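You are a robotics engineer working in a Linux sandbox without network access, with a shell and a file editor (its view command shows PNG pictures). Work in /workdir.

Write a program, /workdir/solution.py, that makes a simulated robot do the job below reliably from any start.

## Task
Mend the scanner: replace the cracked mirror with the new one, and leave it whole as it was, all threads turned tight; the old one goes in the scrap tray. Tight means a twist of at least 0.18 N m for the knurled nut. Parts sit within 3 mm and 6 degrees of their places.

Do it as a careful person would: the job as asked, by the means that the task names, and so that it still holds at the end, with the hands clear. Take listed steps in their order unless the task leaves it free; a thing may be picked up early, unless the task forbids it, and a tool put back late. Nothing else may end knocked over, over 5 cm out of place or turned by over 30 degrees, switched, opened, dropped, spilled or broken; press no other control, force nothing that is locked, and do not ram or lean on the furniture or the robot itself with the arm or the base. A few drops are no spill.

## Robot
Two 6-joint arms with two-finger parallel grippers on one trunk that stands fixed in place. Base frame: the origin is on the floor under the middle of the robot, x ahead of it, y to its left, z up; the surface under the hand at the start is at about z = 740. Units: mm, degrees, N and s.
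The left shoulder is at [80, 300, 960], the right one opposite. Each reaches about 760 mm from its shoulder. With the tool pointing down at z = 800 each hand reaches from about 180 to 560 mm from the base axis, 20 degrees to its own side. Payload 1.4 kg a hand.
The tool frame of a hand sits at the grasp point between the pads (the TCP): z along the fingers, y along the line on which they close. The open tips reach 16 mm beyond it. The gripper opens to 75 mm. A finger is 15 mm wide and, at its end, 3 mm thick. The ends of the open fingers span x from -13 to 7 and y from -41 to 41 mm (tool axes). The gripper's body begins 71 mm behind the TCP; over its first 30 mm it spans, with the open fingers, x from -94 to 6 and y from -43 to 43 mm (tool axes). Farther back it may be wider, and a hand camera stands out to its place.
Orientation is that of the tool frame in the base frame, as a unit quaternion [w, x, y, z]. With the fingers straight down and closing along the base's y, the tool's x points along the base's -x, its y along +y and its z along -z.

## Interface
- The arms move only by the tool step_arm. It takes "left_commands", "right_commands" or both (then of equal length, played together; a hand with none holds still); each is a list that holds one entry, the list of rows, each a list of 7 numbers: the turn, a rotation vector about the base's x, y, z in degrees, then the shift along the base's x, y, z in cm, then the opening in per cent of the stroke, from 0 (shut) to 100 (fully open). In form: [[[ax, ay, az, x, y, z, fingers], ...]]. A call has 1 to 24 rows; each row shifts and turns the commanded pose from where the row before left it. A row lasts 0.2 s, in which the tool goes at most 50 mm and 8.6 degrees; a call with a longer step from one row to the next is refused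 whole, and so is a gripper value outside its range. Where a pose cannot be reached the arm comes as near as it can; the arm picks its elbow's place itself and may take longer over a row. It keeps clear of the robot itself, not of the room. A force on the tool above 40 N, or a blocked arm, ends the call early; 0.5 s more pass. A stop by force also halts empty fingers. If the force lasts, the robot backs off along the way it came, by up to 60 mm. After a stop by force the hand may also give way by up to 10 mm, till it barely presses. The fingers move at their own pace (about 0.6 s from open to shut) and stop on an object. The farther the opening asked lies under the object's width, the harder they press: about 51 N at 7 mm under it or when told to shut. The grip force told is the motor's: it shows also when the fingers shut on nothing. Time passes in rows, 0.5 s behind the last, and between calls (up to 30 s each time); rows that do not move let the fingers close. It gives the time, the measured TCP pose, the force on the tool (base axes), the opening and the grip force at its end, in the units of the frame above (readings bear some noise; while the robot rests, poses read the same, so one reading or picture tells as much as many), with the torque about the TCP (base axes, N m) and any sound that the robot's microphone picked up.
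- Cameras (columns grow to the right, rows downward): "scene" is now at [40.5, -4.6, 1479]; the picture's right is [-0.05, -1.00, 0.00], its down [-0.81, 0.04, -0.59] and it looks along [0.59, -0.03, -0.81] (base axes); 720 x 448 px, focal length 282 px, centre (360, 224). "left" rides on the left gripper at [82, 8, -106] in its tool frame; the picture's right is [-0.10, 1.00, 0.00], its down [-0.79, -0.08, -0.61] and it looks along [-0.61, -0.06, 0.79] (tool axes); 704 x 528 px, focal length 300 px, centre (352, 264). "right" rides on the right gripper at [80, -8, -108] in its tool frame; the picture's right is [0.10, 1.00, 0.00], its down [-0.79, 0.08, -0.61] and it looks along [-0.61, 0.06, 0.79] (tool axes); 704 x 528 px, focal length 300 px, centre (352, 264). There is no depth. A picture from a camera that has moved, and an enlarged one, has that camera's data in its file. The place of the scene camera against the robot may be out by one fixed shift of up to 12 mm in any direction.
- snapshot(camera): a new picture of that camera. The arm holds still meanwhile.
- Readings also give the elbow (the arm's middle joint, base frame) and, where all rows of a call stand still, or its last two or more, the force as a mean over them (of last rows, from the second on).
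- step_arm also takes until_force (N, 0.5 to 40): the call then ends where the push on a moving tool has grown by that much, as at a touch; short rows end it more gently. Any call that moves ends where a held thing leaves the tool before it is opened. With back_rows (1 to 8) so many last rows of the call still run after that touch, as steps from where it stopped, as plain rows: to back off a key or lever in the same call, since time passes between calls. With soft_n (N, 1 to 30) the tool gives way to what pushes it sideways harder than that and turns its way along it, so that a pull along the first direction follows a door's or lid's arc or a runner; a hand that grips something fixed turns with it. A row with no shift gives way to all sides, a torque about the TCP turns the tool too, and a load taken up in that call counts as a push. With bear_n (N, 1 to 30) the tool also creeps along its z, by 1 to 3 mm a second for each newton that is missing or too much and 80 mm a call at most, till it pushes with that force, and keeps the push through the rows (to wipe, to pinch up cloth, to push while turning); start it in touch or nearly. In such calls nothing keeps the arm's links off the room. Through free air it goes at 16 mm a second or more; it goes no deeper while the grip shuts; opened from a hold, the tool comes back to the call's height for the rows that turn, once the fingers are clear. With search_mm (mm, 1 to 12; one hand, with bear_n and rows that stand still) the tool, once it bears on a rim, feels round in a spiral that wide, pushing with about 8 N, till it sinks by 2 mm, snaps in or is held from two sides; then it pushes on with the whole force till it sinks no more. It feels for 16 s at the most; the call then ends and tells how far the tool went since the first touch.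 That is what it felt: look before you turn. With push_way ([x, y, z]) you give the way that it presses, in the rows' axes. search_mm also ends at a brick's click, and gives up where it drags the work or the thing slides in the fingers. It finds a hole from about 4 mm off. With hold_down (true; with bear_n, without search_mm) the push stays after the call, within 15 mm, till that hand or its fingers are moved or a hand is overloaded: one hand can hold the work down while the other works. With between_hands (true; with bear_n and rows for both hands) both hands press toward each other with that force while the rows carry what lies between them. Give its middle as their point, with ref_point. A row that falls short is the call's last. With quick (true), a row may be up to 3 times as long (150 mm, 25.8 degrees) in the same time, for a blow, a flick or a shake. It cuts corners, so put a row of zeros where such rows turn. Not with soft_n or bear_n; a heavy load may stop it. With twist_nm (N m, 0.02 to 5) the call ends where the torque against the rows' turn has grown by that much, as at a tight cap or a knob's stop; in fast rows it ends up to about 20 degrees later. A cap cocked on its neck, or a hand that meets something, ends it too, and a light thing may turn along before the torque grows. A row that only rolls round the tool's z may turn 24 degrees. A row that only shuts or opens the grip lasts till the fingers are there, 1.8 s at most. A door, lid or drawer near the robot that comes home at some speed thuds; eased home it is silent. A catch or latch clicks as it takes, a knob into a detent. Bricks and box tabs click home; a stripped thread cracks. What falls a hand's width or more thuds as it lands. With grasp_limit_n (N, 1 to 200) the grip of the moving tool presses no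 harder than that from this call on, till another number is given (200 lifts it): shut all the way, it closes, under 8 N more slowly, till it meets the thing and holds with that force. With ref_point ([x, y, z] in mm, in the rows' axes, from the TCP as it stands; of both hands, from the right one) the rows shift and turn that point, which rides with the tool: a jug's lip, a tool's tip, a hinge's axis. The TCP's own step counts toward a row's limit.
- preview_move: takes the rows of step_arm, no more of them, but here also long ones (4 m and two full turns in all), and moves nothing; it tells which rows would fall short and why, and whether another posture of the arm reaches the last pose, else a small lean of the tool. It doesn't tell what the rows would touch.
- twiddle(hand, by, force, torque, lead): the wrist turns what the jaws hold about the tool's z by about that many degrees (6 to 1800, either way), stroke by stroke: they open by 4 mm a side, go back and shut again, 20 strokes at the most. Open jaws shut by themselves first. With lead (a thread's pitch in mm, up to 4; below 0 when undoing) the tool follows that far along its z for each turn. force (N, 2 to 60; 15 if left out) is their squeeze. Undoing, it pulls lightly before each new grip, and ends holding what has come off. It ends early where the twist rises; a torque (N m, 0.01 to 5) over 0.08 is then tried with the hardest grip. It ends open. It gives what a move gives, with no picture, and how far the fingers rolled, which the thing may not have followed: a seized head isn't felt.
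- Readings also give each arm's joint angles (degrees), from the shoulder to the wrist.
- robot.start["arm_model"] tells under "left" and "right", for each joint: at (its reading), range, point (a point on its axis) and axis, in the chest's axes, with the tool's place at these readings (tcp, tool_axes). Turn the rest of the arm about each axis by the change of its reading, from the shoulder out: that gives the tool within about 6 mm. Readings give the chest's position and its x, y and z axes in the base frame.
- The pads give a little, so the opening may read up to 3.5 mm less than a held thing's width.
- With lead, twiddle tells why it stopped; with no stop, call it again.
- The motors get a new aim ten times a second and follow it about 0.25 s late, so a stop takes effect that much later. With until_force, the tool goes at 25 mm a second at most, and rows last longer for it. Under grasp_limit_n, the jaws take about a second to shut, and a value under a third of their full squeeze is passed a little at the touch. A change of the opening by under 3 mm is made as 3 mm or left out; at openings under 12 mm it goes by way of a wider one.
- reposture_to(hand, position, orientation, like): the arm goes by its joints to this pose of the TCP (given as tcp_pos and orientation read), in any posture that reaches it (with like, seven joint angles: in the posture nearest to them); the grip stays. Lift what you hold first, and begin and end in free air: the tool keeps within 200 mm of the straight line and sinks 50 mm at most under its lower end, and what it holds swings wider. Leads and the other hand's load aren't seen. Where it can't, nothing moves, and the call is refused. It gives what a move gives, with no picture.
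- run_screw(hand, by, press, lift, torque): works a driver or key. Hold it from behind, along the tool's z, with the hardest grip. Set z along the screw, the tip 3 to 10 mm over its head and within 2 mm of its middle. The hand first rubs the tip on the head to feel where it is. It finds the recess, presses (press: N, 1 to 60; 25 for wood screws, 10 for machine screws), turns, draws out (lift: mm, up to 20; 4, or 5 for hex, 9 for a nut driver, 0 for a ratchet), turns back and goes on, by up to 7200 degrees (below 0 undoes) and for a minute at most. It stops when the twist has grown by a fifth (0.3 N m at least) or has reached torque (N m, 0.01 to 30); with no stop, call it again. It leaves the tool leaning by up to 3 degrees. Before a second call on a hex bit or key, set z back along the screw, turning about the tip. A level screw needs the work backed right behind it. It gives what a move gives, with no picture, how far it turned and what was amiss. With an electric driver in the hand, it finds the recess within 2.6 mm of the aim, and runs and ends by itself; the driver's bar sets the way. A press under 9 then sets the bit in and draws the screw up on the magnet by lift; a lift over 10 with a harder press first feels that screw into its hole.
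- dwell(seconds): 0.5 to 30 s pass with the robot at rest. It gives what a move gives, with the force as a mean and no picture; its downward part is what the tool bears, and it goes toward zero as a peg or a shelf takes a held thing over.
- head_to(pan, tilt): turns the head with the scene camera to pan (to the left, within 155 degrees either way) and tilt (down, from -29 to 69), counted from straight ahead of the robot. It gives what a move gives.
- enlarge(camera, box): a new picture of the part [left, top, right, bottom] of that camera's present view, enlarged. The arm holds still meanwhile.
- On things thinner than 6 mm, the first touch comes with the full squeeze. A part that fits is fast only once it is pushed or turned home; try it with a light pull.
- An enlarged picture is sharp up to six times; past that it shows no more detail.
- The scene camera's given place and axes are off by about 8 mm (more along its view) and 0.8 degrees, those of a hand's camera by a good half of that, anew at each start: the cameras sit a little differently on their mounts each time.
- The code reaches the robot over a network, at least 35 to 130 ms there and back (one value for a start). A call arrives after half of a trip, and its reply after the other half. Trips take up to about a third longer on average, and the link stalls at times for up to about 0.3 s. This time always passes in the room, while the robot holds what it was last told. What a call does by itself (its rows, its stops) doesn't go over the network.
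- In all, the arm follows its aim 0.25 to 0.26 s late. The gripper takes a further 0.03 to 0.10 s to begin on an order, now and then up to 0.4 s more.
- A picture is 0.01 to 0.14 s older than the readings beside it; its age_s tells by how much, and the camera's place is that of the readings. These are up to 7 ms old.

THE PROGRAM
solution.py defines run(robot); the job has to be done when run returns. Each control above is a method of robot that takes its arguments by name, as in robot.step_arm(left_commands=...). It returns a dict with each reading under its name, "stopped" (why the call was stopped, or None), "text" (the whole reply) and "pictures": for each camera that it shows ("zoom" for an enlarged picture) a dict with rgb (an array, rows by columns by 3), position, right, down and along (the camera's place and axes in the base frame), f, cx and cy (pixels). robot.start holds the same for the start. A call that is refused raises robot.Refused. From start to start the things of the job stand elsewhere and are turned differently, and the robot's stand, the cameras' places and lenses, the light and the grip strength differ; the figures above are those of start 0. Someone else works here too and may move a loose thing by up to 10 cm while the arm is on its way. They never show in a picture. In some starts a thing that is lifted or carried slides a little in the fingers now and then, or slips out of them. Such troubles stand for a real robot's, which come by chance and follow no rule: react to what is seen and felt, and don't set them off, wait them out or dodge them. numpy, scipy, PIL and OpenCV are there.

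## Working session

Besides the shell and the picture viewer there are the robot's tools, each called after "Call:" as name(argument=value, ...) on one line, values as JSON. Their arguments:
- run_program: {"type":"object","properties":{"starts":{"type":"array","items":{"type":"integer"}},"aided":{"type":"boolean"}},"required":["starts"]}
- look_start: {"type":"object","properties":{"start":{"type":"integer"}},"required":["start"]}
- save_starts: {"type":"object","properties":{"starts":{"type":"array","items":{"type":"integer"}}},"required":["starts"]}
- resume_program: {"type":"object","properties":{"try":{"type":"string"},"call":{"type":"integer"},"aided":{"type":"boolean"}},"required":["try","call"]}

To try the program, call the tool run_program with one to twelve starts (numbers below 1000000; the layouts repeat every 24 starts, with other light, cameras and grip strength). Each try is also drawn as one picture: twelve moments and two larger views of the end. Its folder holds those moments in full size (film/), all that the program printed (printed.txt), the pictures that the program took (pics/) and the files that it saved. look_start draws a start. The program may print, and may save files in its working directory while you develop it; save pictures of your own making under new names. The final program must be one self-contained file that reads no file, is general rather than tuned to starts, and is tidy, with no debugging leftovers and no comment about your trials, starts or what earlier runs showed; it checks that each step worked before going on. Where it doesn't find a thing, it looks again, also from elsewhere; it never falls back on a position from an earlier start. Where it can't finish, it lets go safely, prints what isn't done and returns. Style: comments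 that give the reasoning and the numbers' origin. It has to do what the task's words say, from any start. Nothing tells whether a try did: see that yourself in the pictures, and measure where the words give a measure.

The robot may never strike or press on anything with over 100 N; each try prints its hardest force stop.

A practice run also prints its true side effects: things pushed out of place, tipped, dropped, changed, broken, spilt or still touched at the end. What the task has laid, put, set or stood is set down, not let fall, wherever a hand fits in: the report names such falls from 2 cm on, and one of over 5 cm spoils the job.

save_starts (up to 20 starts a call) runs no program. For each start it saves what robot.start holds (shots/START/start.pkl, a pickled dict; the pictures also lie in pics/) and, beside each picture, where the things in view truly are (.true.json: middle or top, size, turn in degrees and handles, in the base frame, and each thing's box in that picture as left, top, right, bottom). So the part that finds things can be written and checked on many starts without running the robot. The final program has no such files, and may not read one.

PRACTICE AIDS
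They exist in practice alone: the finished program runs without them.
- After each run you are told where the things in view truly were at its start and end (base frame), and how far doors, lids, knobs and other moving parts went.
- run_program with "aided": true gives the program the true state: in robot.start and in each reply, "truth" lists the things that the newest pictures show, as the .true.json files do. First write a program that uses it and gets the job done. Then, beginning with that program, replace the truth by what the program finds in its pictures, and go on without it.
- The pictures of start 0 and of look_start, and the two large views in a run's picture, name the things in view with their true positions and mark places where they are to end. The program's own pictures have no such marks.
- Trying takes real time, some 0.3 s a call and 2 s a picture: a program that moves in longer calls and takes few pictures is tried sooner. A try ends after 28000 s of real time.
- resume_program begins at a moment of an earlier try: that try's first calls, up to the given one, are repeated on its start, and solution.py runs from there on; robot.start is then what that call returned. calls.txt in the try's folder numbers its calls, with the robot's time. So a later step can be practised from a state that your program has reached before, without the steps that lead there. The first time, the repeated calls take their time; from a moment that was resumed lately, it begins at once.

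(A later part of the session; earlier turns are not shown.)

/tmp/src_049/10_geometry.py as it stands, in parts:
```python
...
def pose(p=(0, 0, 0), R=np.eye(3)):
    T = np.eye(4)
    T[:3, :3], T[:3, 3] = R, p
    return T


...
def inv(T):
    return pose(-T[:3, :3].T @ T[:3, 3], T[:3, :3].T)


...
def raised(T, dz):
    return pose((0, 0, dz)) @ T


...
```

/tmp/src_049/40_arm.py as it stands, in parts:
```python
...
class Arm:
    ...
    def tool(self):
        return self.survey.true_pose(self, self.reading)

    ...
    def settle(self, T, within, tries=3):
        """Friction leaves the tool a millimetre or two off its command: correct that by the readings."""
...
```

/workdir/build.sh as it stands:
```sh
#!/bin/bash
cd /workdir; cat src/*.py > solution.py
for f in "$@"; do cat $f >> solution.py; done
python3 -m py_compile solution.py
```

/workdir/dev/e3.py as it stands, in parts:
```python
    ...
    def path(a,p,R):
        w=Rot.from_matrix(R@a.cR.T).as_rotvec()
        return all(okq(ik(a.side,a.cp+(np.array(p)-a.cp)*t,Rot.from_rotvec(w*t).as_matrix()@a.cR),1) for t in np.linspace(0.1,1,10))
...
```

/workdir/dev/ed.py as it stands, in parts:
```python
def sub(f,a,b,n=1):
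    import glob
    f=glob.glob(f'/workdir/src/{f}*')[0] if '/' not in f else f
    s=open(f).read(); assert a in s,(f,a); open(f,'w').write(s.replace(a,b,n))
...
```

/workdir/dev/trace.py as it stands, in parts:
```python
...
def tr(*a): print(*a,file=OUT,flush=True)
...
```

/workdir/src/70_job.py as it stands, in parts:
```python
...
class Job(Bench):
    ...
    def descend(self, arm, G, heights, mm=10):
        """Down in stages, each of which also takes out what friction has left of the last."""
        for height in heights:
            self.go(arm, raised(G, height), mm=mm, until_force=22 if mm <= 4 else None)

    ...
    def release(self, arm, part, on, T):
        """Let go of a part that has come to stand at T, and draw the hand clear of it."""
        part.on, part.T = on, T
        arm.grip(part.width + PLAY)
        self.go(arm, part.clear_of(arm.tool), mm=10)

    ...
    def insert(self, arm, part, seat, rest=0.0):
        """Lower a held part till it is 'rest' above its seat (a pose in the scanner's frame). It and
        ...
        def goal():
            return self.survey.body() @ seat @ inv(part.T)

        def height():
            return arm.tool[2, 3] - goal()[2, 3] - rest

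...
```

View /tmp/a.png

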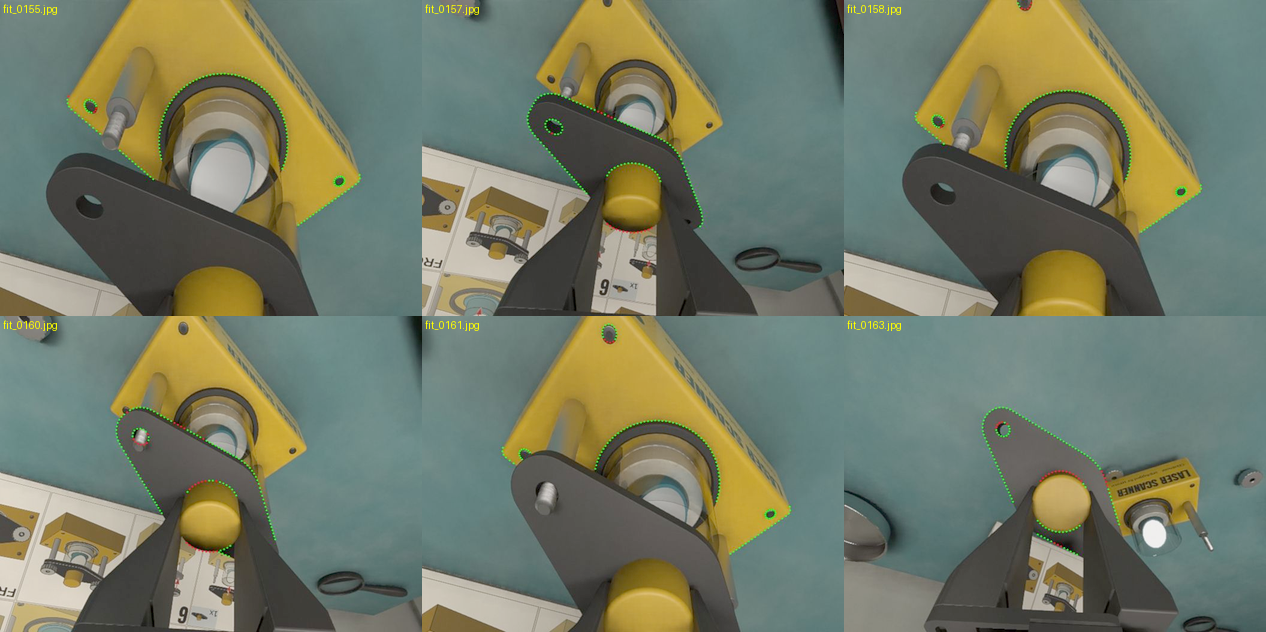

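```bash
cd /workdir && python3 - <<'E'
import sys; sys.path.insert(0,'dev')
from ed import sub
sub('70','''at 0.5 the scanner turns on the table
''','''at 0.5 the scanner turns on the table
# Where to aim, one after another, when a part misses its guides. A stud's tip has 1.9 mm of play in its hole.
HOPS = [(0, 0), (-1.3, 0), (1.3, 0), (0, 1.3), (0, -1.3), (-1.6, 1.6), (1.6, -1.6), (-1.6, -1.6), (1.6, 1.6)]
''')
sub('70','''        for attempt in range(4):
            for _ in range(2):
                if not self.sight_held''','''        for hop in HOPS:
            for _ in range(2):
                if not self.sight_held''')
sub('70','''            arm.settle(raised(goal(), part.guide + 12), 0.5)
            self.descend(arm, goal(), [part.guide + 7, part.guide + 3], 5)
''','''            aim = pose((*hop, 0)) @ goal()
            arm.settle(raised(aim, part.guide + 12), 0.5)
            self.descend(arm, aim, [part.guide + 7, part.guide + 3], 5)
''')
sub('70','''                    return self.release(arm, part, "scanner", raised(seat, rest))
''','''                    return self.release(arm, part, "scanner", raised(seat, rest))
                # It is on top of a guide. Rubbed round there, the laser head would tip and wedge on one stud.
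                if height() + rest > 9:
                    break
''')
E
sed -n '/def insert/,/def check_seat/p' src/70_job.py
cat > dev/bias.py <<'E'

# ======== DEV: a steady error of 2.3 mm in what is seen of a held part, to try the hops
_ins=Job.insert; _rng=np.random.default_rng()
def _biased(self,arm,part,seat,rest=0.0):
    a=_rng.uniform(0,2*np.pi); b=pose((2.3*np.cos(a),2.3*np.sin(a),0)); tr('BIAS',part.name,b[:2,3])
    real=Job.sight_held
    def fake(arm_,part_):
        if getattr(part_,'_b',None) is not None: part_.T=part_._b
        out=real(self,arm_,part_); part_._b=part_.T
        part_.T=inv(arm_.tool)@b@arm_.tool@part_.T; return out
    self.sight_held=fake; part._b=None
    try: return _ins(self,arm,part,seat,rest)
    finally:
        del self.sight_held
Job.insert=_biased
E
./build.sh dev/trace.py dev/bias.py
```

```text
    def insert(self, arm, part, seat, rest=0.0):
        """Lower a held part till it is 'rest' above its seat (a pose in the scanner's frame). It and
        the scanner are measured from the same place, so the errors of arm and camera cancel."""
        def goal():
            return self.survey.body() @ seat @ inv(part.T)

        def height():
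            return arm.tool[2, 3] - goal()[2, 3] - rest

        self.travel(arm, goal())
        for hop in HOPS:
            for _ in range(2):
                if not self.sight_held(arm, part):
                    raise Trouble(f"the {part.name} isn't seen in the fingers")
                if not self.sight_body(arm):
                    raise Trouble("the scanner isn't seen")
                # Fingers that hold it too low do no harm, if the part is then within 2 mm of its rest.
                if not self.fits(arm, part, raised(self.survey.body() @ seat, rest + 2), 0.3):
                    raise Trouble(f"the hand has no room to fit the {part.name}")
                if norm(gap(arm.tool, goal())[[0, 1, 5]]) > 8:
                    self.travel(arm, goal())
                    continue
                self.descend(arm, goal(), [part.guide + 12], 12)
            aim = pose((*hop, 0)) @ goal()
            arm.settle(raised(aim, part.guide + 12), 0.5)
            self.descend(arm, aim, [part.guide + 7, part.guide + 3], 5)
            # The pushing arm yields unseen by a millimetre or more, so a part that is home reads under 0.
            for push, feel, near in ((5, False, 0.8), (9, False, 0.8), (9, True, 0.8), (9, True, 2)):
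                if feel:
                    arm.feel_in()
                arm.sink(height(), push)
                if height() < near:
                    return self.release(arm, part, "scanner", raised(seat, rest))
                # It is on top of a guide. Rubbed round there, the laser head would tip and wedge on one stud.
                if height() + rest > 9:
                    break
            self.go(arm, raised(goal(), part.guide + 12), mm=5)
        raise Trouble(f"the {part.name} won't go into its seat")

    def check_seat(self, arm, part):
```

Call:
run_program(starts=[213,194,195,196,197,198])

```text
start 213: the program ran to its end; ended at 1815 s after 1048 calls; force stops 0; side effects: none; picture: runs/055_start213/film.png
truly, at the start (base frame, mm): scanner body middle [527.0, -145.0, 800.0], turned -118.0 degrees; mirror middle [382.0, -282.0, 764.0], turned 35.0 degrees; light shield middle [527.0, -145.0, 795.0], turned -118.0 degrees; scanner window middle [527.0, -145.0, 812.0], turned -118.0 degrees; laser head middle [527.0, -145.0, 854.0], turned -118.0 degrees; knurled nut middle [552.0, -99.0, 854.0], turned -118.0 degrees; knurled nut middle [503.0, -190.0, 854.0], turned -118.0 degrees; cracked mirror middle [527.0, -145.0, 810.0], turned -118.0 degrees; scan scrap top [402.0, 37.0, 744.0], turned -120.0 degrees; scrap tray middle [402.0, 37.0, 755.0], turned -120.0 degrees
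truly, at the end (base frame, mm): scanner body middle [527.0, -143.0, 800.0], turned -120.0 degrees; mirror middle [527.0, -143.0, 810.0], turned -121.0 degrees; light shield middle [527.0, -143.0, 795.0], turned -120.0 degrees; scanner window middle [527.0, -142.0, 812.0], turned -121.0 degrees; laser head middle [527.0, -143.0, 854.0], turned -120.0 degrees; knurled nut middle [552.0, -98.0, 854.0], turned -18.0 degrees; knurled nut middle [501.0, -188.0, 854.0], turned -96.0 degrees; cracked mirror middle [403.0, 37.0, 768.0], turned -149.0 degrees; scan scrap top [402.0, 38.0, 744.0], turned -120.0 degrees
While trying to fit the laser head: the laser head has been moved.
A nut is tight: the twist read 0.36 N m.
A nut is tight: the twist read 0.39 N m.
The scanner is mended.
calls 1048 t 1815.0

start 194: the program ran to its end; ended at 1555 s after 984 calls; force stops 0; side effects: none; picture: runs/055_start194/film.png
truly, at the start (base frame, mm): scanner body middle [450.0, -145.0, 800.0], turned -102.0 degrees; mirror middle [603.0, -217.0, 764.0], turned 120.0 degrees; light shield middle [450.0, -145.0, 795.0], turned -102.0 degrees; scanner window middle [450.0, -145.0, 812.0], turned -102.0 degrees; laser head middle [450.0, -145.0, 854.0], turned -102.0 degrees; knurled nut middle [461.0, -94.0, 854.0], turned -102.0 degrees; knurled nut middle [439.0, -196.0, 854.0], turned -102.0 degrees; cracked mirror middle [450.0, -145.0, 810.0], turned -102.0 degrees; scan scrap top [499.0, 52.0, 744.0], turned -57.0 degrees; scrap tray middle [499.0, 52.0, 755.0], turned -57.0 degrees
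truly, at the end (base frame, mm): scanner body middle [450.0, -144.0, 800.0], turned -102.0 degrees; mirror middle [449.0, -144.0, 810.0], turned -104.0 degrees; light shield middle [449.0, -145.0, 795.0], turned -102.0 degrees; scanner window middle [449.0, -144.0, 812.0], turned -102.0 degrees; laser head middle [449.0, -144.0, 854.0], turned -102.0 degrees; knurled nut middle [460.0, -93.0, 854.0], turned -63.0 degrees; knurled nut middle [439.0, -195.0, 854.0], turned -63.0 degrees; cracked mirror middle [503.0, 57.0, 768.0], turned -37.0 degrees; scan scrap top [499.0, 53.0, 744.0], turned -58.0 degrees
A nut is tight: the twist read 0.36 N m.
A nut is tight: the twist read 0.37 N m.
The scanner is mended.
calls 984 t 1555.2

start 195: the program ran to its end; ended at 2149 s after 1348 calls; force stops 0; side effects: none; picture: runs/055_start195/film.png
truly, at the start (base frame, mm): scanner body middle [537.0, -282.0, 800.0], turned -125.0 degrees; mirror middle [575.0, -426.0, 764.0], turned 16.0 degrees; light shield middle [536.0, -282.0, 795.0], turned -125.0 degrees; scanner window middle [536.0, -282.0, 812.0], turned -125.0 degrees; laser head middle [536.0, -282.0, 854.0], turned -125.0 degrees; knurled nut middle [566.0, -239.0, 854.0], turned -125.0 degrees; knurled nut middle [507.0, -325.0, 854.0], turned -125.0 degrees; cracked mirror middle [536.0, -282.0, 810.0], turned -125.0 degrees; scan scrap top [511.0, 47.0, 744.0], turned -86.0 degrees; scrap tray middle [511.0, 47.0, 755.0], turned -86.0 degrees
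truly, at the end (base frame, mm): scanner body middle [537.0, -282.0, 800.0], turned -125.0 degrees; mirror middle [537.0, -282.0, 810.0], turned -127.0 degrees; light shield middle [538.0, -282.0, 795.0], turned -127.0 degrees; scanner window middle [537.0, -282.0, 812.0], turned -124.0 degrees; laser head middle [537.0, -282.0, 854.0], turned -124.0 degrees; knurled nut middle [566.0, -239.0, 854.0], turned -22.0 degrees; knurled nut middle [507.0, -325.0, 854.0], turned -83.0 degrees; cracked mirror middle [516.0, 51.0, 768.0], turned -35.0 degrees; scan scrap top [511.0, 47.0, 744.0], turned -86.0 degrees
While trying to fit the new mirror: the new mirror has been moved.
While trying to fit the laser head: the laser head won't go into its seat.
A nut is tight: the twist read 0.36 N m.
A nut is tight: the twist read 0.39 N m.
The scanner is mended.
calls 1348 t 2148.6

start 196: the program ran to its end; ended at 1745 s after 948 calls; force stops 0; side effects: none; picture: runs/055_start196/film.png
truly, at the start (base frame, mm): scanner body middle [461.0, -65.0, 800.0], turned -95.0 degrees; mirror middle [575.0, -60.0, 764.0], turned -149.0 degrees; light shield middle [461.0, -65.0, 795.0], turned -95.0 degrees; scanner window middle [461.0, -65.0, 812.0], turned -95.0 degrees; laser head middle [461.0, -65.0, 854.0], turned -95.0 degrees; knurled nut middle [465.0, -14.0, 854.0], turned -95.0 degrees; knurled nut middle [456.0, -117.0, 854.0], turned -95.0 degrees; cracked mirror middle [461.0, -65.0, 810.0], turned -95.0 degrees; scan scrap top [552.0, 259.0, 744.0], turned -91.0 degrees; scrap tray middle [552.0, 259.0, 755.0], turned -91.0 degrees
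truly, at the end (base frame, mm): scanner body middle [460.0, -65.0, 800.0], turned -95.0 degrees; mirror middle [461.0, -65.0, 810.0], turned -94.0 degrees; light shield middle [461.0, -65.0, 795.0], turned -94.0 degrees; scanner window middle [461.0, -65.0, 812.0], turned -96.0 degrees; laser head middle [460.0, -65.0, 854.0], turned -95.0 degrees; knurled nut middle [465.0, -13.0, 854.0], turned -91.0 degrees; knurled nut middle [456.0, -117.0, 854.0], turned -58.0 degrees; cracked mirror middle [552.0, 262.0, 768.0], turned 89.0 degrees; scan scrap top [552.0, 259.0, 744.0], turned -91.0 degrees
A nut is tight: the twist read 0.38 N m.
A nut is tight: the twist read 0.36 N m.
The scanner is mended.
calls 948 t 1745.0

start 197: the program ran to its end; ended at 2409 s after 1446 calls; force stops 0; side effects: none; picture: runs/055_start197/film.png
truly, at the start (base frame, mm): scanner body middle [487.0, 31.0, 800.0], turned -178.0 degrees; mirror middle [520.0, -178.0, 764.0], turned 131.0 degrees; light shield middle [487.0, 31.0, 795.0], turned -178.0 degrees; scanner window middle [487.0, 31.0, 812.0], turned -178.0 degrees; laser head middle [487.0, 31.0, 854.0], turned -178.0 degrees; knurled nut middle [539.0, 32.0, 854.0], turned -178.0 degrees; knurled nut middle [435.0, 29.0, 854.0], turned -178.0 degrees; cracked mirror middle [487.0, 31.0, 810.0], turned -178.0 degrees; scan scrap top [606.0, 251.0, 744.0], turned -64.0 degrees; scrap tray middle [606.0, 251.0, 755.0], turned -64.0 degrees
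truly, at the end (base frame, mm): scanner body middle [487.0, 31.0, 800.0], turned -178.0 degrees; laser head middle [488.0, 31.0, 854.0], turned -178.0 degrees; knurled nut middle [539.0, 33.0, 854.0], turned -173.0 degrees; knurled nut middle [435.0, 29.0, 854.0], turned 173.0 degrees; cracked mirror middle [614.0, 252.0, 768.0], turned -55.0 degrees; scan scrap top [607.0, 251.0, 744.0], turned -64.0 degrees
While trying to fit the laser head: the laser head won't go into its seat.
A nut is tight: the twist read 0.37 N m.
A nut is tight: the twist read 0.38 N m.
The scanner is mended.
calls 1446 t 2409.0

start 198: the program ran to its end; ended at 1502 s after 927 calls; force stops 0; side effects: none; picture: runs/055_start198/film.png
truly, at the start (base frame, mm): scanner body middle [464.0, -395.0, 800.0], turned -168.0 degrees; mirror middle [430.0, -524.0, 764.0], turned 161.0 degrees; light shield middle [464.0, -395.0, 795.0], turned -168.0 degrees; scanner window middle [464.0, -395.0, 812.0], turned -168.0 degrees; laser head middle [464.0, -395.0, 854.0], turned -168.0 degrees; knurled nut middle [514.0, -385.0, 854.0], turned -168.0 degrees; knurled nut middle [413.0, -406.0, 854.0], turned -168.0 degrees; cracked mirror middle [464.0, -395.0, 810.0], turned -168.0 degrees; scan scrap top [429.0, -161.0, 744.0], turned -65.0 degrees; scrap tray middle [429.0, -161.0, 755.0], turned -65.0 degrees
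truly, at the end (base frame, mm): scanner body middle [464.0, -396.0, 800.0], turned -169.0 degrees; mirror middle [464.0, -396.0, 810.0], turned -171.0 degrees; light shield middle [463.0, -397.0, 795.0], turned -169.0 degrees; scanner window middle [464.0, -396.0, 812.0], turned -169.0 degrees; laser head middle [463.0, -396.0, 854.0], turned -170.0 degrees; knurled nut middle [515.0, -386.0, 854.0], turned -178.0 degrees; knurled nut middle [413.0, -406.0, 854.0], turned -127.0 degrees; cracked mirror middle [429.0, -162.0, 768.0], turned 116.0 degrees; scan scrap top [429.0, -161.0, 744.0], turned -65.0 degrees
A nut is tight: the twist read 0.38 N m.
A nut is tight: the twist read 0.38 N m.
The scanner is mended.
calls 927 t 1502.3
```

```bash
cd /workdir && ./build.sh && grep -n "DEV" solution.py | head; awk 'length>120' solution.py | wc -l; wc -l solution.py; python3 -c "import ast;ast.parse(open('solution.py').read())" && echo ok; cp solution.py /tmp/solution_056.py; rm -rf /tmp/src_056; cp -r src /tmp/src_056; ls src; grep -n -i -E "trial|start [0-9]|earlier run|practice|debug|TODO" solution.py | head -20
```

```text
0
1822 solution.py
ok
10_geometry.py
20_shapes.py
30_vision.py
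35_table.py
40_arm.py
50_planning.py
60_bench.py
70_job.py
90_run.py
```

```bash
cd /workdir && sed -n 1,480p solution.py
```

```text
"""Mend the laser scanner: take it apart, swap the mirror and build it up again.

The head's camera finds the things by their colours. From then on the hands' cameras measure them,
by fitting the outlines of their shapes. The arms' readings are some degrees off, far more than a
nut on its stud allows, so each look at the scanner also corrects a model of the arm that looks.
Nuts, laser head, window and light shield come off in that order and wait on free places of the
table; the mirrors are swapped; all goes back in the reverse order. A part is looked at before it is
taken, while it is held and after it is put down, and is searched for if it has slipped or been moved.

Units are mm, degrees, N and N m. A pose is a 4x4 matrix. The "world" is the base frame as the
hand cameras measure it, with the scanner's body as the landmark.
"""
from contextlib import suppress
from functools import reduce
from itertools import chain, islice, product

import cv2
import numpy as np
from scipy.spatial import ConvexHull
from scipy.spatial.transform import Rotation


class Trouble(Exception):
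    """A step that has gone wrong."""


class Lost(Trouble):
    """The whole table has been searched in vain."""


# ---------------------------------------------------------------- poses

def rot(vector):
    return Rotation.from_rotvec(np.radians(vector)).as_matrix()


def rotvec(T):
    return np.degrees(Rotation.from_matrix(T[:3, :3]).as_rotvec())


def pose(p=(0, 0, 0), R=np.eye(3)):
    T = np.eye(4)
    T[:3, :3], T[:3, 3] = R, p
    return T


def upright(x, y, z, yaw=0.0):
    return pose((x, y, z), rot([0, 0, yaw]))


def inv(T):
    return pose(-T[:3, :3].T @ T[:3, 3], T[:3, :3].T)


def apply(T, points):
    return np.asarray(points, float) @ T[:3, :3].T + T[:3, 3]


def nudge(v):
    """The pose of a small shift v[:3] and turn v[3:]."""
    return pose(v[:3], rot(v[3:]))


def gap(A, B):
    """Shift and turn from pose A to pose B, in the axes that both are given in."""
    return np.r_[B[:3, 3] - A[:3, 3], rotvec(B[:3, :3] @ A[:3, :3].T)]


def moved(T, v):
    """The inverse of gap: T shifted by v[:3] and turned by v[3:] about its own origin."""
    return pose(T[:3, 3] + v[:3], rot(v[3:]) @ T[:3, :3])


def raised(T, dz):
    return pose((0, 0, dz)) @ T


def wrap(angle):
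    return (angle + 180) % 360 - 180


def yaw_of(T):
    """Turn about the vertical, read off the y axis, which a lean of the hand leaves level."""
    return np.degrees(np.arctan2(-T[0, 1], T[1, 1]))


def levelled(T):
    return upright(*T[:3, 3], yaw_of(T))


def tilt_of(T):
    return np.degrees(np.arccos(np.clip(T[2, 2], -1, 1)))


def tool_pose(p, yaw, lean):
    """Fingers down, then leant about the line on which they close so that they point away from
    the camera's side. The pads stay upright, so a leant hand still grips an upright part true."""
    return pose(p, rot([0, 0, yaw]) @ rot([0, -lean, 0]) @ np.diag([-1.0, 1.0, -1.0]))


def lean_of(T):
    return np.degrees(np.arctan2(-T[2, 0], -T[2, 2]))


norm = np.linalg.norm


# ---------------------------------------------------------------- shapes

# Typical colours. Only the direction of the difference across an edge is used, so the light may vary.
YELLOW, BLACK, TEAL = (170, 135, 30), (35, 35, 35), (78, 108, 107)
RED, ANY = (150, 35, 30), (np.nan,) * 3
TABLE, DECK = 740.0, 786.0   # heights of the table (task description) and of the body's top, 46 mm over it
POST = 52.0                  # the posts' distance from the spindle


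class Solid:
    """A convex piece. Only a piece with 'traced' set has an outline that is true enough to fit."""

    def __init__(self, points, colour=ANY, traced=True):
        hull = ConvexHull(points)
        self.points = np.asarray(points, float)[hull.vertices]
        self.planes = np.unique(hull.equations.round(4), axis=0)
        self.colour, self.traced = colour, traced
        self.middle = (self.points.min(0) + self.points.max(0)) / 2
        self.radius = norm(self.points - self.middle, axis=1).max()

    def distance(self, points):
        """How near the nearest of the points comes, or a little less."""
        return (points @ self.planes[:, :3].T + self.planes[:, 3]).max(1).min()


def turned(profile, x=0.0, y=0.0, n=40):
    """Points of a body of revolution from (radius, height) pairs."""
    a = np.arange(n) * 2 * np.pi / n
    return np.vstack([np.c_[x + r * np.cos(a), y + r * np.sin(a), np.full(n, z)] for r, z in profile])


def cylinder(r, z0, z1, x=0.0, y=0.0, n=40):
    return turned([(r, z0), (r, z1)], x, y, n)


def disc(r, z, x=0.0, slope=0.0):
    """A film on a face, whose outline is a rim, a hole or the mirror's glass."""
    points = cylinder(r, z, z + 0.02, x)
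    return points + points[:, 1:2] * [0, 0, slope]


def box(xs, ys, zs):
    return np.array([[x, y, z] for x in xs for y in ys for z in zs], float)


def rounded_box(hx, hy, z0, z1, r):
    a = np.radians([0, 30, 60, 90])
    ball = np.array([[np.cos(e) * np.cos(t), np.cos(e) * np.sin(t), np.sin(e)] for e in a for t in a]) * r
    half = np.array([hx, hy, (z1 - z0) / 2]) - r
    return np.vstack([(half + ball) * s for s in box(*[(-1, 1)] * 3)]) + [0, 0, (z0 + z1) / 2]


# The sizes are those of the parts themselves, measured in close pictures. The body's origin is the
# middle of its top, every other part's is the middle of its foot.
BODY = ([Solid(rounded_box(67.5, 42.5, -44.4, 0, 3.6), YELLOW),
         Solid(cylinder(32.6, -0.2, 4.7), BLACK)]
        + [Solid(cylinder(2.77, -0.2, 0.4, x, y, 20), BLACK) for x in (-58, 58) for y in (-33, 33)]
        + [Solid(cylinder(5, -0.1, 52, x, n=16), traced=False) for x in (-POST, POST)]
        + [Solid(cylinder(3, 52, 74, x, n=16), traced=False) for x in (-POST, POST)])
HEAD = [Solid(np.vstack([cylinder(r, 0, 7.9, x) for x, r in ((0, 29.7), (-POST, 11.7), (POST, 11.7))]), BLACK),
        Solid(turned([(16, 7.7), (16, 29.7), (15.35, 31.3), (13.8, 31.95)]), YELLOW),
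        *(Solid(disc(3.9, z, x)) for z in (-0.07, 7.95) for x in (-POST, POST))]
NUT = [Solid(cylinder(13.1, 4.8, 14.8)), Solid(disc(13.0, 14.83)), Solid(disc(3.95, 14.88)),
       Solid(cylinder(7, 0, 4.9)), Solid(disc(7, -0.04)), Solid(disc(3.95, -0.07))]
WINDOW = [Solid(cylinder(28, 0, 52)), Solid(disc(25.4, 52.05)), Solid(disc(25.4, -0.07))]
SHIELD = [Solid(turned([(23.5, 0.2), (23.5, 17.2), (22.9, 17.8)])), Solid(disc(16.7, 17.85)), Solid(disc(16.7, 0.13))]
MIRROR = [Solid(turned([(19.45, 0), (19.45, 2.6), (18.95, 3.1)])),
          Solid(np.vstack([disc(15, 3), disc(15, 34.3, slope=0.9)])),
          Solid(disc(14.95, 34.4, slope=0.9)), Solid(disc(13.85, 34.55, slope=0.9))]
TRAY = [Solid(np.vstack([cylinder(8, 0.5, 30, x, y, 24) for x in (-57, 57) for y in (-47, 47)]), RED)]
TRAY_WALLS = [Solid(box(xs, ys, (0, 30)), RED) for s in (-1, 1)
              for xs, ys in (((62 * s, 65 * s), (-55, 55)), ((-65, 65), (52 * s, 55 * s)))]

# A finger's outline in the tool frame, y counted from its pad: back edge, end, tip, outer edge.
FINGER = np.array([[-46.9, 2.02, -32.4], [-11.6, -0.32, 7.1], [4.87, -0.09, 15.47],
                   [6.16, 2.69, 15.52], [6.34, 7.63, -12.74], [6.61, 15.03, -30.92]])


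def hand_solids(width, margin=0.0):
    """The fingers and the gripper's body in the tool frame, as far as they hide things."""
    m = margin
    tip = [[5 + m, -m, 16 + m], [6.5 + m, 3 + m, 16 + m], [-12 - m, -m, 7.5 + m], [-12 - m, 3.5 + m, 7.5 + m],
           [6.5 + m, -m, -13], [6.5 + m, 8 + m, -13], [-30 - m, -m, -13], [-30 - m, 8 + m, -13]]
    root = tip[4:] + [[x, y, -71] for x in (7 + m, -84 - m) for y in (-m, 32 + m)]
    solids = [Solid((np.array(piece) + [0, width / 2, 0]) * [1, s, 1], BLACK, False)
              for piece in (tip, root) for s in (-1, 1)]
    return solids + [Solid(box((-94, 8 + m), (-60, 60), (-100, -60 + m)), BLACK, False)]


# ---------------------------------------------------------------- fitting shapes to pictures

class Picture:
    def __init__(self, data):
        self.rgb = cv2.GaussianBlur(np.asarray(data["rgb"], np.float32), (0, 0), 0.9)
        self.f, self.centre = data["f"], np.array([data["cx"], data["cy"]]) - 0.5
        u, _, vt = np.linalg.svd(np.c_[data["right"], data["down"], data["along"]])
        self.told = pose(data["position"], u @ vt)   # the camera's pose as the robot tells it
        self.size = np.array(self.rgb.shape[1::-1])
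        # The direction of the local edges, scaled against the picture's own grain and not by their
        # contrast: the faint window then counts as much as the black head, and clutter cancels out.
        dx, dy = (cv2.Sobel(self.rgb, cv2.CV_32F, *order) for order in ((1, 0), (0, 1)))
        tensor = np.dstack([(dx * dx - dy * dy).sum(2), (2 * dx * dy).sum(2), (dx * dx + dy * dy).sum(2)])
        tensor = cv2.GaussianBlur(tensor, (0, 0), 1.0)
        self.directions = tensor[..., :2] / (tensor[..., 2:] + np.percentile(tensor[..., 2], 30) * 1.5 + 1e-3)
        self.directions = self.directions.astype(np.float32)

    def project(self, points):
        return self.f * points[..., :2] / np.maximum(points[..., 2:], 1) + self.centre

    def rays(self, pixels):
        return np.c_[(pixels - self.centre) / self.f, np.ones(len(pixels))]

    def inside(self, pixels, rim=4):
        return ((pixels > rim) & (pixels < self.size - 1 - rim)).all(-1)

    def colours(self, pixels, image=None):
        """Colours at a two-dimensional array of pixels."""
        pixels = pixels.astype(np.float32)
        return cv2.remap(self.rgb if image is None else image, pixels[..., 0], pixels[..., 1],
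                         cv2.INTER_LINEAR, borderMode=cv2.BORDER_REPLICATE)

    def alignment(self, pixels, normals):
        """1 where an edge runs across the normal, 0 on plain or cluttered ground, -1 where along it."""
        doubled = np.c_[normals[:, 0] ** 2 - normals[:, 1] ** 2, 2 * normals[:, 0] * normals[:, 1]]
        return np.einsum("ijk,jk->ij", self.colours(pixels, self.directions), doubled.astype(np.float32))

    def edges(self, pixels, normals, contrast, reach):
        """How far along each normal the edge lies, and its strength. 'contrast' is the unit colour
        difference expected from outside to inside, or NaN where any will do."""
        s = np.arange(-reach - 1.5, reach + 1.6, 0.5)
        line = pixels[:, None] + normals[:, None] * s[:, None]
        along = normals[:, None, ::-1] * [1.5, -1.5]
        profile = sum(self.colours(line + k * along) for k in (-1, 0, 1)) / 3
        step, s = profile[:, :-2] - profile[:, 2:], s[2:-2]
        signed = np.maximum(np.einsum("ijk,ik->ij", step, np.nan_to_num(contrast)), 0)
        score = np.where(np.isnan(contrast[:, :1]), norm(step, axis=2), signed)
        before, here, after = score[:, :-2], score[:, 1:-1], score[:, 2:]
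        peak = (here >= before) & (here > after)
        at = np.arange(len(pixels)), np.argmax(np.sqrt(here) * peak * np.exp(-0.5 * (s / reach) ** 2), 1)
        a, b, c = before[at], here[at], after[at]
        return s[at[1]] + 0.25 * np.clip((a - c) / np.minimum(a - 2 * b + c, -1e-6), -1, 1), b * peak[at]


def first_hit(scene, rays):
    """Index of the first solid on each ray from the camera, or -1. scene: (solid, pose) pairs."""
    nearest, index = np.full(len(rays), np.inf), np.full(len(rays), -1)
    units = rays / norm(rays, axis=1, keepdims=True)
    for i, (solid, T) in enumerate(scene):
        near = np.flatnonzero(norm(np.cross(units, apply(T, solid.middle)), axis=1) < solid.radius)
        normals = solid.planes[:, :3] @ T[:3, :3].T
        slope = rays[near] @ normals.T
        t = (normals @ T[:3, 3] - solid.planes[:, 3]) / np.where(slope == 0, 1e-9, slope)
        enter, leave = np.where(slope < 0, t, -np.inf).max(1), np.where(slope >= 0, t, np.inf).min(1)
        hit = (enter < leave) & (enter > 0) & (enter < nearest[near])
        nearest[near[hit]], index[near[hit]] = enter[hit], i
    return index


def outline(picture, solid, T, spacing=6):
    """Points on a solid's outline (camera frame) and their outward normals in the picture."""
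    points = apply(T, solid.points)
    pixels = picture.project(points)
    a = cv2.convexHull(pixels.astype(np.float32), returnPoints=False)[:, 0]
    b = np.roll(a, -1)
    side = pixels[b] - pixels[a]
    length = np.maximum(norm(side, axis=1), 1e-9)
    run = np.r_[0, np.cumsum(length)]
    count = int(np.clip(run[-1] / spacing, 16, 400))
    s = (np.arange(count) + 0.5) * run[-1] / count
    k = np.searchsorted(run, s) - 1
    w = ((s - run[k]) / length[k])[:, None]
    return points[a[k]] * (1 - w) + points[b[k]] * w, side[k, ::-1] * [1, -1] / length[k, None]


def visible_edges(picture, model, T, others):
    """The points of a model's outline that nothing hides: points, normals, expected contrast."""
    scene = [(solid, T) for solid in model] + list(others)
    traces = [(i, *outline(picture, solid, T)) for i, solid in enumerate(model) if solid.traced]
    own = np.concatenate([np.full(len(points), i) for i, points, _ in traces])
    points, normals = (np.vstack([trace[k] for trace in traces]) for k in (1, 2))
    pixels = picture.project(points)
    within = first_hit(scene, picture.rays(pixels - 1.5 * normals))
    beyond = first_hit(scene, picture.rays(pixels + 1.5 * normals))
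    colours = np.array([solid.colour for solid, _ in scene] + [TEAL], float)
    trusted = np.array([solid.traced for solid, _ in scene] + [True])
    contrast = colours[own] - colours[beyond]
    size = norm(contrast, axis=1)
    keep = picture.inside(pixels) & (within == own) & (beyond != own) & trusted[beyond] & ~(size < 15)
    return points[keep], normals[keep], contrast[keep] / size[keep, None]


class Fit:
    """A pose in the camera's frame, with the count and share of outline points that bear it out
    and the information that they hold about a nudge of it."""

    def __init__(self, T, count=0, share=0.0, information=np.zeros((6, 6))):
        self.T, self.count, self.share, self.information = T, count, share, information
        self.merit = share * count / (count + 10)   # a few points may agree by chance


def fit(picture, edges_at, T, spread, reaches=(7, 5, 4, 3, 3)):
    """Move pose T till the outline edges_at(T) lies on the picture's edges. 'spread' tells how far
    it may lie from where it begins, in its own axes."""
    expected = T
    prior = np.diag(1 / np.square(np.array(spread, float)))
    for reach in reaches:
        points, normals, contrast = edges_at(T)
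        if len(points) < 8:
            return Fit(T)
        offset, strength = picture.edges(picture.project(points), normals, contrast, reach)
        slope = np.c_[normals, -(normals * points[:, :2]).sum(1) / points[:, 2]] * (picture.f / points[:, 2:])
        slope = slope @ T[:3, :3]
        J = np.c_[slope, np.radians(np.cross(apply(inv(T), points), slope))]
        pull, x = prior @ gap(np.eye(4), inv(expected) @ T), np.zeros(6)
        # Tukey weights, tightened step by step; neighbouring points err alike, hence the half.
        for limit in np.geomspace(reach * 1.2, max(reach * 0.45, 1.5), 6):
            weight = 0.5 * np.clip(strength / 6, 0, 1) * np.clip(1 - ((offset - J @ x) / limit) ** 2, 0, 1) ** 2
            information = (J.T * weight) @ J
            x = np.linalg.solve(information + prior, (J.T * weight) @ offset - pull)
        T = T @ nudge(x)
    found = picture.project(points) + normals * offset[:, None]
    good = (abs(offset - J @ x) < 1.5) & (strength > 0) & (picture.alignment(found[None], normals)[0] > 0.4)
    # Parallel lines bear out much of an oblong outline, so the direction with the least support counts too.
    weakest = np.linalg.eigvals(np.linalg.solve(normals.T @ normals + np.eye(2), normals[good].T @ normals[good]))
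    return Fit(T, int(good.sum()), min(good.mean(), 2.5 * weakest.real.min()), information)


def search(picture, edges_at, expected, spread, reach, turns=(0,), lifts=(0,), axis=2, allowed=None):
    """Find a thing that may have slid by 'reach' across one axis of its frame, and turned about or
    moved along that axis by any of 'turns' and 'lifts'. The likeliest allowed places are fitted."""
    along, plane = np.eye(3)[axis], np.delete(np.eye(3), axis, 0)
    step, half = 3 * expected[2, 3] / picture.f, min(reach, 25)   # three pixels; one outline serves 50 mm
    shifts = grid((half, step), (half, step)) @ plane @ expected[:3, :3].T
    candidates = []
    for tile, turn, lift in product(grid((reach + 24, 50), (reach + 24, 50)) @ plane, turns, lifts):
        T = expected @ pose(tile + lift * along, rot(turn * along))
        points, normals, _ = edges_at(T)
        if len(points) >= 16:
            some = slice(None, None, 1 + len(points) // 100)
            scores = picture.alignment(picture.project(points[some] + shifts[:, None]), normals[some]).mean(1)
            for _ in range(2):
                best = shifts[scores.argmax()]
                candidates.append((scores.max() * len(points) / (len(points) + 15), pose(best) @ T))
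                scores[norm(shifts - best, axis=1) < 2.5 * step] = -1
    candidates.sort(key=lambda candidate: -candidate[0])
    likeliest = [T for _, T in candidates if allowed is None or allowed(T)][:6 + reach // 5]
    fits = [fit(picture, edges_at, T, spread) for T in likeliest]
    return max(fits, key=lambda found: found.merit, default=Fit(expected))


def grid(*axes):
    """All combinations of values from -half to half in steps, for (half, step) pairs."""
    values = [np.arange(-(half // step), half // step + 1) * step for half, step in axes]
    return np.stack(np.meshgrid(*values, indexing="ij"), -1).reshape(-1, len(axes))


def finger_edges(picture, T, width):
    """The outline of both fingers, dark against anything, for a tool pose T in the camera's frame."""
    points, tangents = [], []
    for side in (1, -1):
        corners = (FINGER + [0, width / 2, 0]) * [1, side, 1]
        for a, b, n in zip(corners, corners[1:], (24, 6, 3, 10, 14)):
            points.append(a + (b - a) * np.linspace(0.2, 0.8, n)[:, None])
            tangents.append(np.tile((b - a) * side / 100, (n, 1)))
    points, tangents = np.vstack(points), np.vstack(tangents)
    pixels = picture.project(apply(T, points))
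    along = picture.project(apply(T, points + tangents)) - pixels
    normals = along[:, ::-1] * [1, -1] / norm(along, axis=1, keepdims=True)
    keep = picture.inside(pixels)
    return apply(T, points)[keep], normals[keep], np.full((keep.sum(), 3), -3 ** -0.5)


def body_edges(picture, model, T, others):
    """As visible_edges, without the foot of a side that is seen at under 22 degrees: such a side
    mirrors the table, and its outline vanishes."""
    points, normals, contrast = visible_edges(picture, model, T, others)
    local = apply(inv(T), points)
    to_camera = inv(T)[:3, 3] - local
    facing = to_camera[:, :2] * np.sign(local[:, :2]) * (abs(local[:, :2]) > (63.5, 38.5))
    keep = (local[:, 2] > -5) | (facing.max(1) > np.sin(np.radians(22)) * norm(to_camera, axis=1))
    return points[keep], normals[keep], contrast[keep]


# ---------------------------------------------------------------- the table seen from above

class TableMap:
    """A picture laid flat on the table, in cells of 3 mm. A thing covers its own foot in it and the
    part of the table that it hides."""
    CELL, CORNER, SHAPE = 3.0, np.array([120.0, -900.0]), (280, 600)   # all that the arms reach in front

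    def __init__(self, picture, camera, about=None):
        self.eye, places = camera[:3, 3], self.place(np.indices(self.SHAPE).transpose(1, 2, 0))
        points = apply(inv(camera), places)
        pixels = picture.project(points)
        self.seen = picture.inside(pixels, 1) & (points[..., 2] > 30)
        red, green, blue = np.log(picture.colours(pixels) + 4).transpose(2, 0, 1)
        # Log ratios don't change with brightness, and a colour cast only shifts them, so they are
        # counted from the table's own. Its mottling and shadows spread them by 0.15 and 0.03.
        teal = self.seen & (red - green < -0.18) & (abs(blue - green) < 0.25)
        if about is not None:   # a sheen pales a patch of it, so one spot is judged by its own surroundings
            teal &= norm(places - about, axis=2) < 80
        warm, cool, light = (v - (np.median(v[teal]) if teal.any() else 0) for v in (red - green, blue - green, green))
        self.bare = self.seen & (abs(warm) < 0.22) & (abs(cool) < 0.1) & (abs(light) < 0.9)
        # Each limit lies about halfway between the table's colour and that of body, tray or new mirror.
        self.hues = {"yellow": cool < -0.7, "red": warm > 1.1, "blue": (warm < -0.33) & (cool > 0.03)}

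    def place(self, cells):
        xy = self.CORNER + self.CELL * np.asarray(cells)
        return np.concatenate([xy, np.full(xy.shape[:-1] + (1,), TABLE)], -1)

    def cell(self, points):
        return np.round((points[..., :2] - self.CORNER) / self.CELL).astype(int)

    def patches(self, hue, height):
        """Where things of that hue and mean height may stand, the largest first. A patch with no
        bare table round it is a drawing on the leaflet or belongs to the next table."""
        count, labels, stats, middles = cv2.connectedComponentsWithStats(np.uint8(self.hues[hue] & self.seen))
        found = []
        for i in 1 + np.argsort(-stats[1:, cv2.CC_STAT_AREA])[:12]:
            round_it = (cv2.dilate(np.uint8(labels == i), np.ones((13, 13))) > 0) & (labels != i)
            if stats[i, cv2.CC_STAT_AREA] >= 6 and self.bare[round_it].mean() > 0.15:
                p = self.place(middles[i, ::-1])
                found.append(p[:2] + (self.eye - p)[:2] * height / (self.eye[2] - TABLE))
        return found[:3]

    def shadow(self, points, rim=0):
        """The cells that a convex thing (world points) covers, grown by 'rim'."""
        rays = points - self.eye
        cells = self.cell(self.eye + rays * (TABLE - self.eye[2]) / np.minimum(rays[:, 2:], -1))
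        mask = cv2.fillConvexPoly(np.zeros(self.SHAPE, np.uint8), cv2.convexHull(np.int32(cells[:, ::-1])), 1)
        return cv2.dilate(mask, np.ones((1 + 2 * int(rim / self.CELL),) * 2)) > 0

    def room(self):
        """Each cell's distance from anything that isn't bare table."""
        return cv2.distanceTransform(np.uint8(self.bare), cv2.DIST_L2, 5) * self.CELL

    def inland(self):
        """Each cell's distance from the table's edge, beyond the first 20 mm."""
        table = self.shadow(self.place(np.argwhere(self.room() > 20)))
        return cv2.distanceTransform(np.uint8(table), cv2.DIST_L2, 5) * self.CELL

    def strangers(self, known):
        """Blocks round whatever else stands on the table, such as the leaflet. Each is as high as
        the far end of its shadow allows. 'known' marks the cells of the job's own things."""
        things = np.uint8((self.inland() > 0) & self.seen & ~self.bare & ~known)
        things = cv2.morphologyEx(things, cv2.MORPH_OPEN, np.ones((5, 5)))
        blocks = []
        for contour in cv2.findContours(things, cv2.RETR_EXTERNAL, cv2.CHAIN_APPROX_SIMPLE)[0]:
            corners = self.place(cv2.approxPolyDP(cv2.convexHull(contour), 1.5, True)[:, 0, ::-1])
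            away = norm((corners - self.eye)[:, :2], axis=1)
            top = min(TABLE + (self.eye[2] - TABLE) * (1 - away.min() / away.max()), 940)
            for a, b in zip(corners, np.roll(corners, 1, 0)):
                blocks.append([*(a + b)[:2] / 2, top, np.arctan2(*(b - a)[1::-1]), norm(b - a) / 2, 0, 3])
        return np.reshape(blocks, (-1, 7))


# ---------------------------------------------------------------- the arms

# Link sizes, from robot.start["arm_model"]: shoulder offset, upper arm, forearm, wrist link.
SHOULDER, UPPER, FORE, LINK = 20.0, 264.0, 252.2, 74.0
ELBOW_ZERO = 13.75                     # the elbow's reading when the arm is straight
WRIST = np.array([-44.0, 0.0, -166.3])  # where the last two axes meet, in the tool frame


def posture(base, T):
    """Joint angles (swing, shoulder, elbow, pitch, side, roll) for a tool pose, and the joints'
    points and axes. Beyond reach the elbow comes out straight."""
    wrist = apply(T, WRIST)
    swing = np.arctan2(wrist[1] - base[1], wrist[0] - base[0])
    up, out = np.array([0, 0, 1.0]), np.array([np.cos(swing), np.sin(swing), 0])
    across, z = np.array([-out[1], out[0], 0]), T[:3, 2]

    def way(angle):
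```

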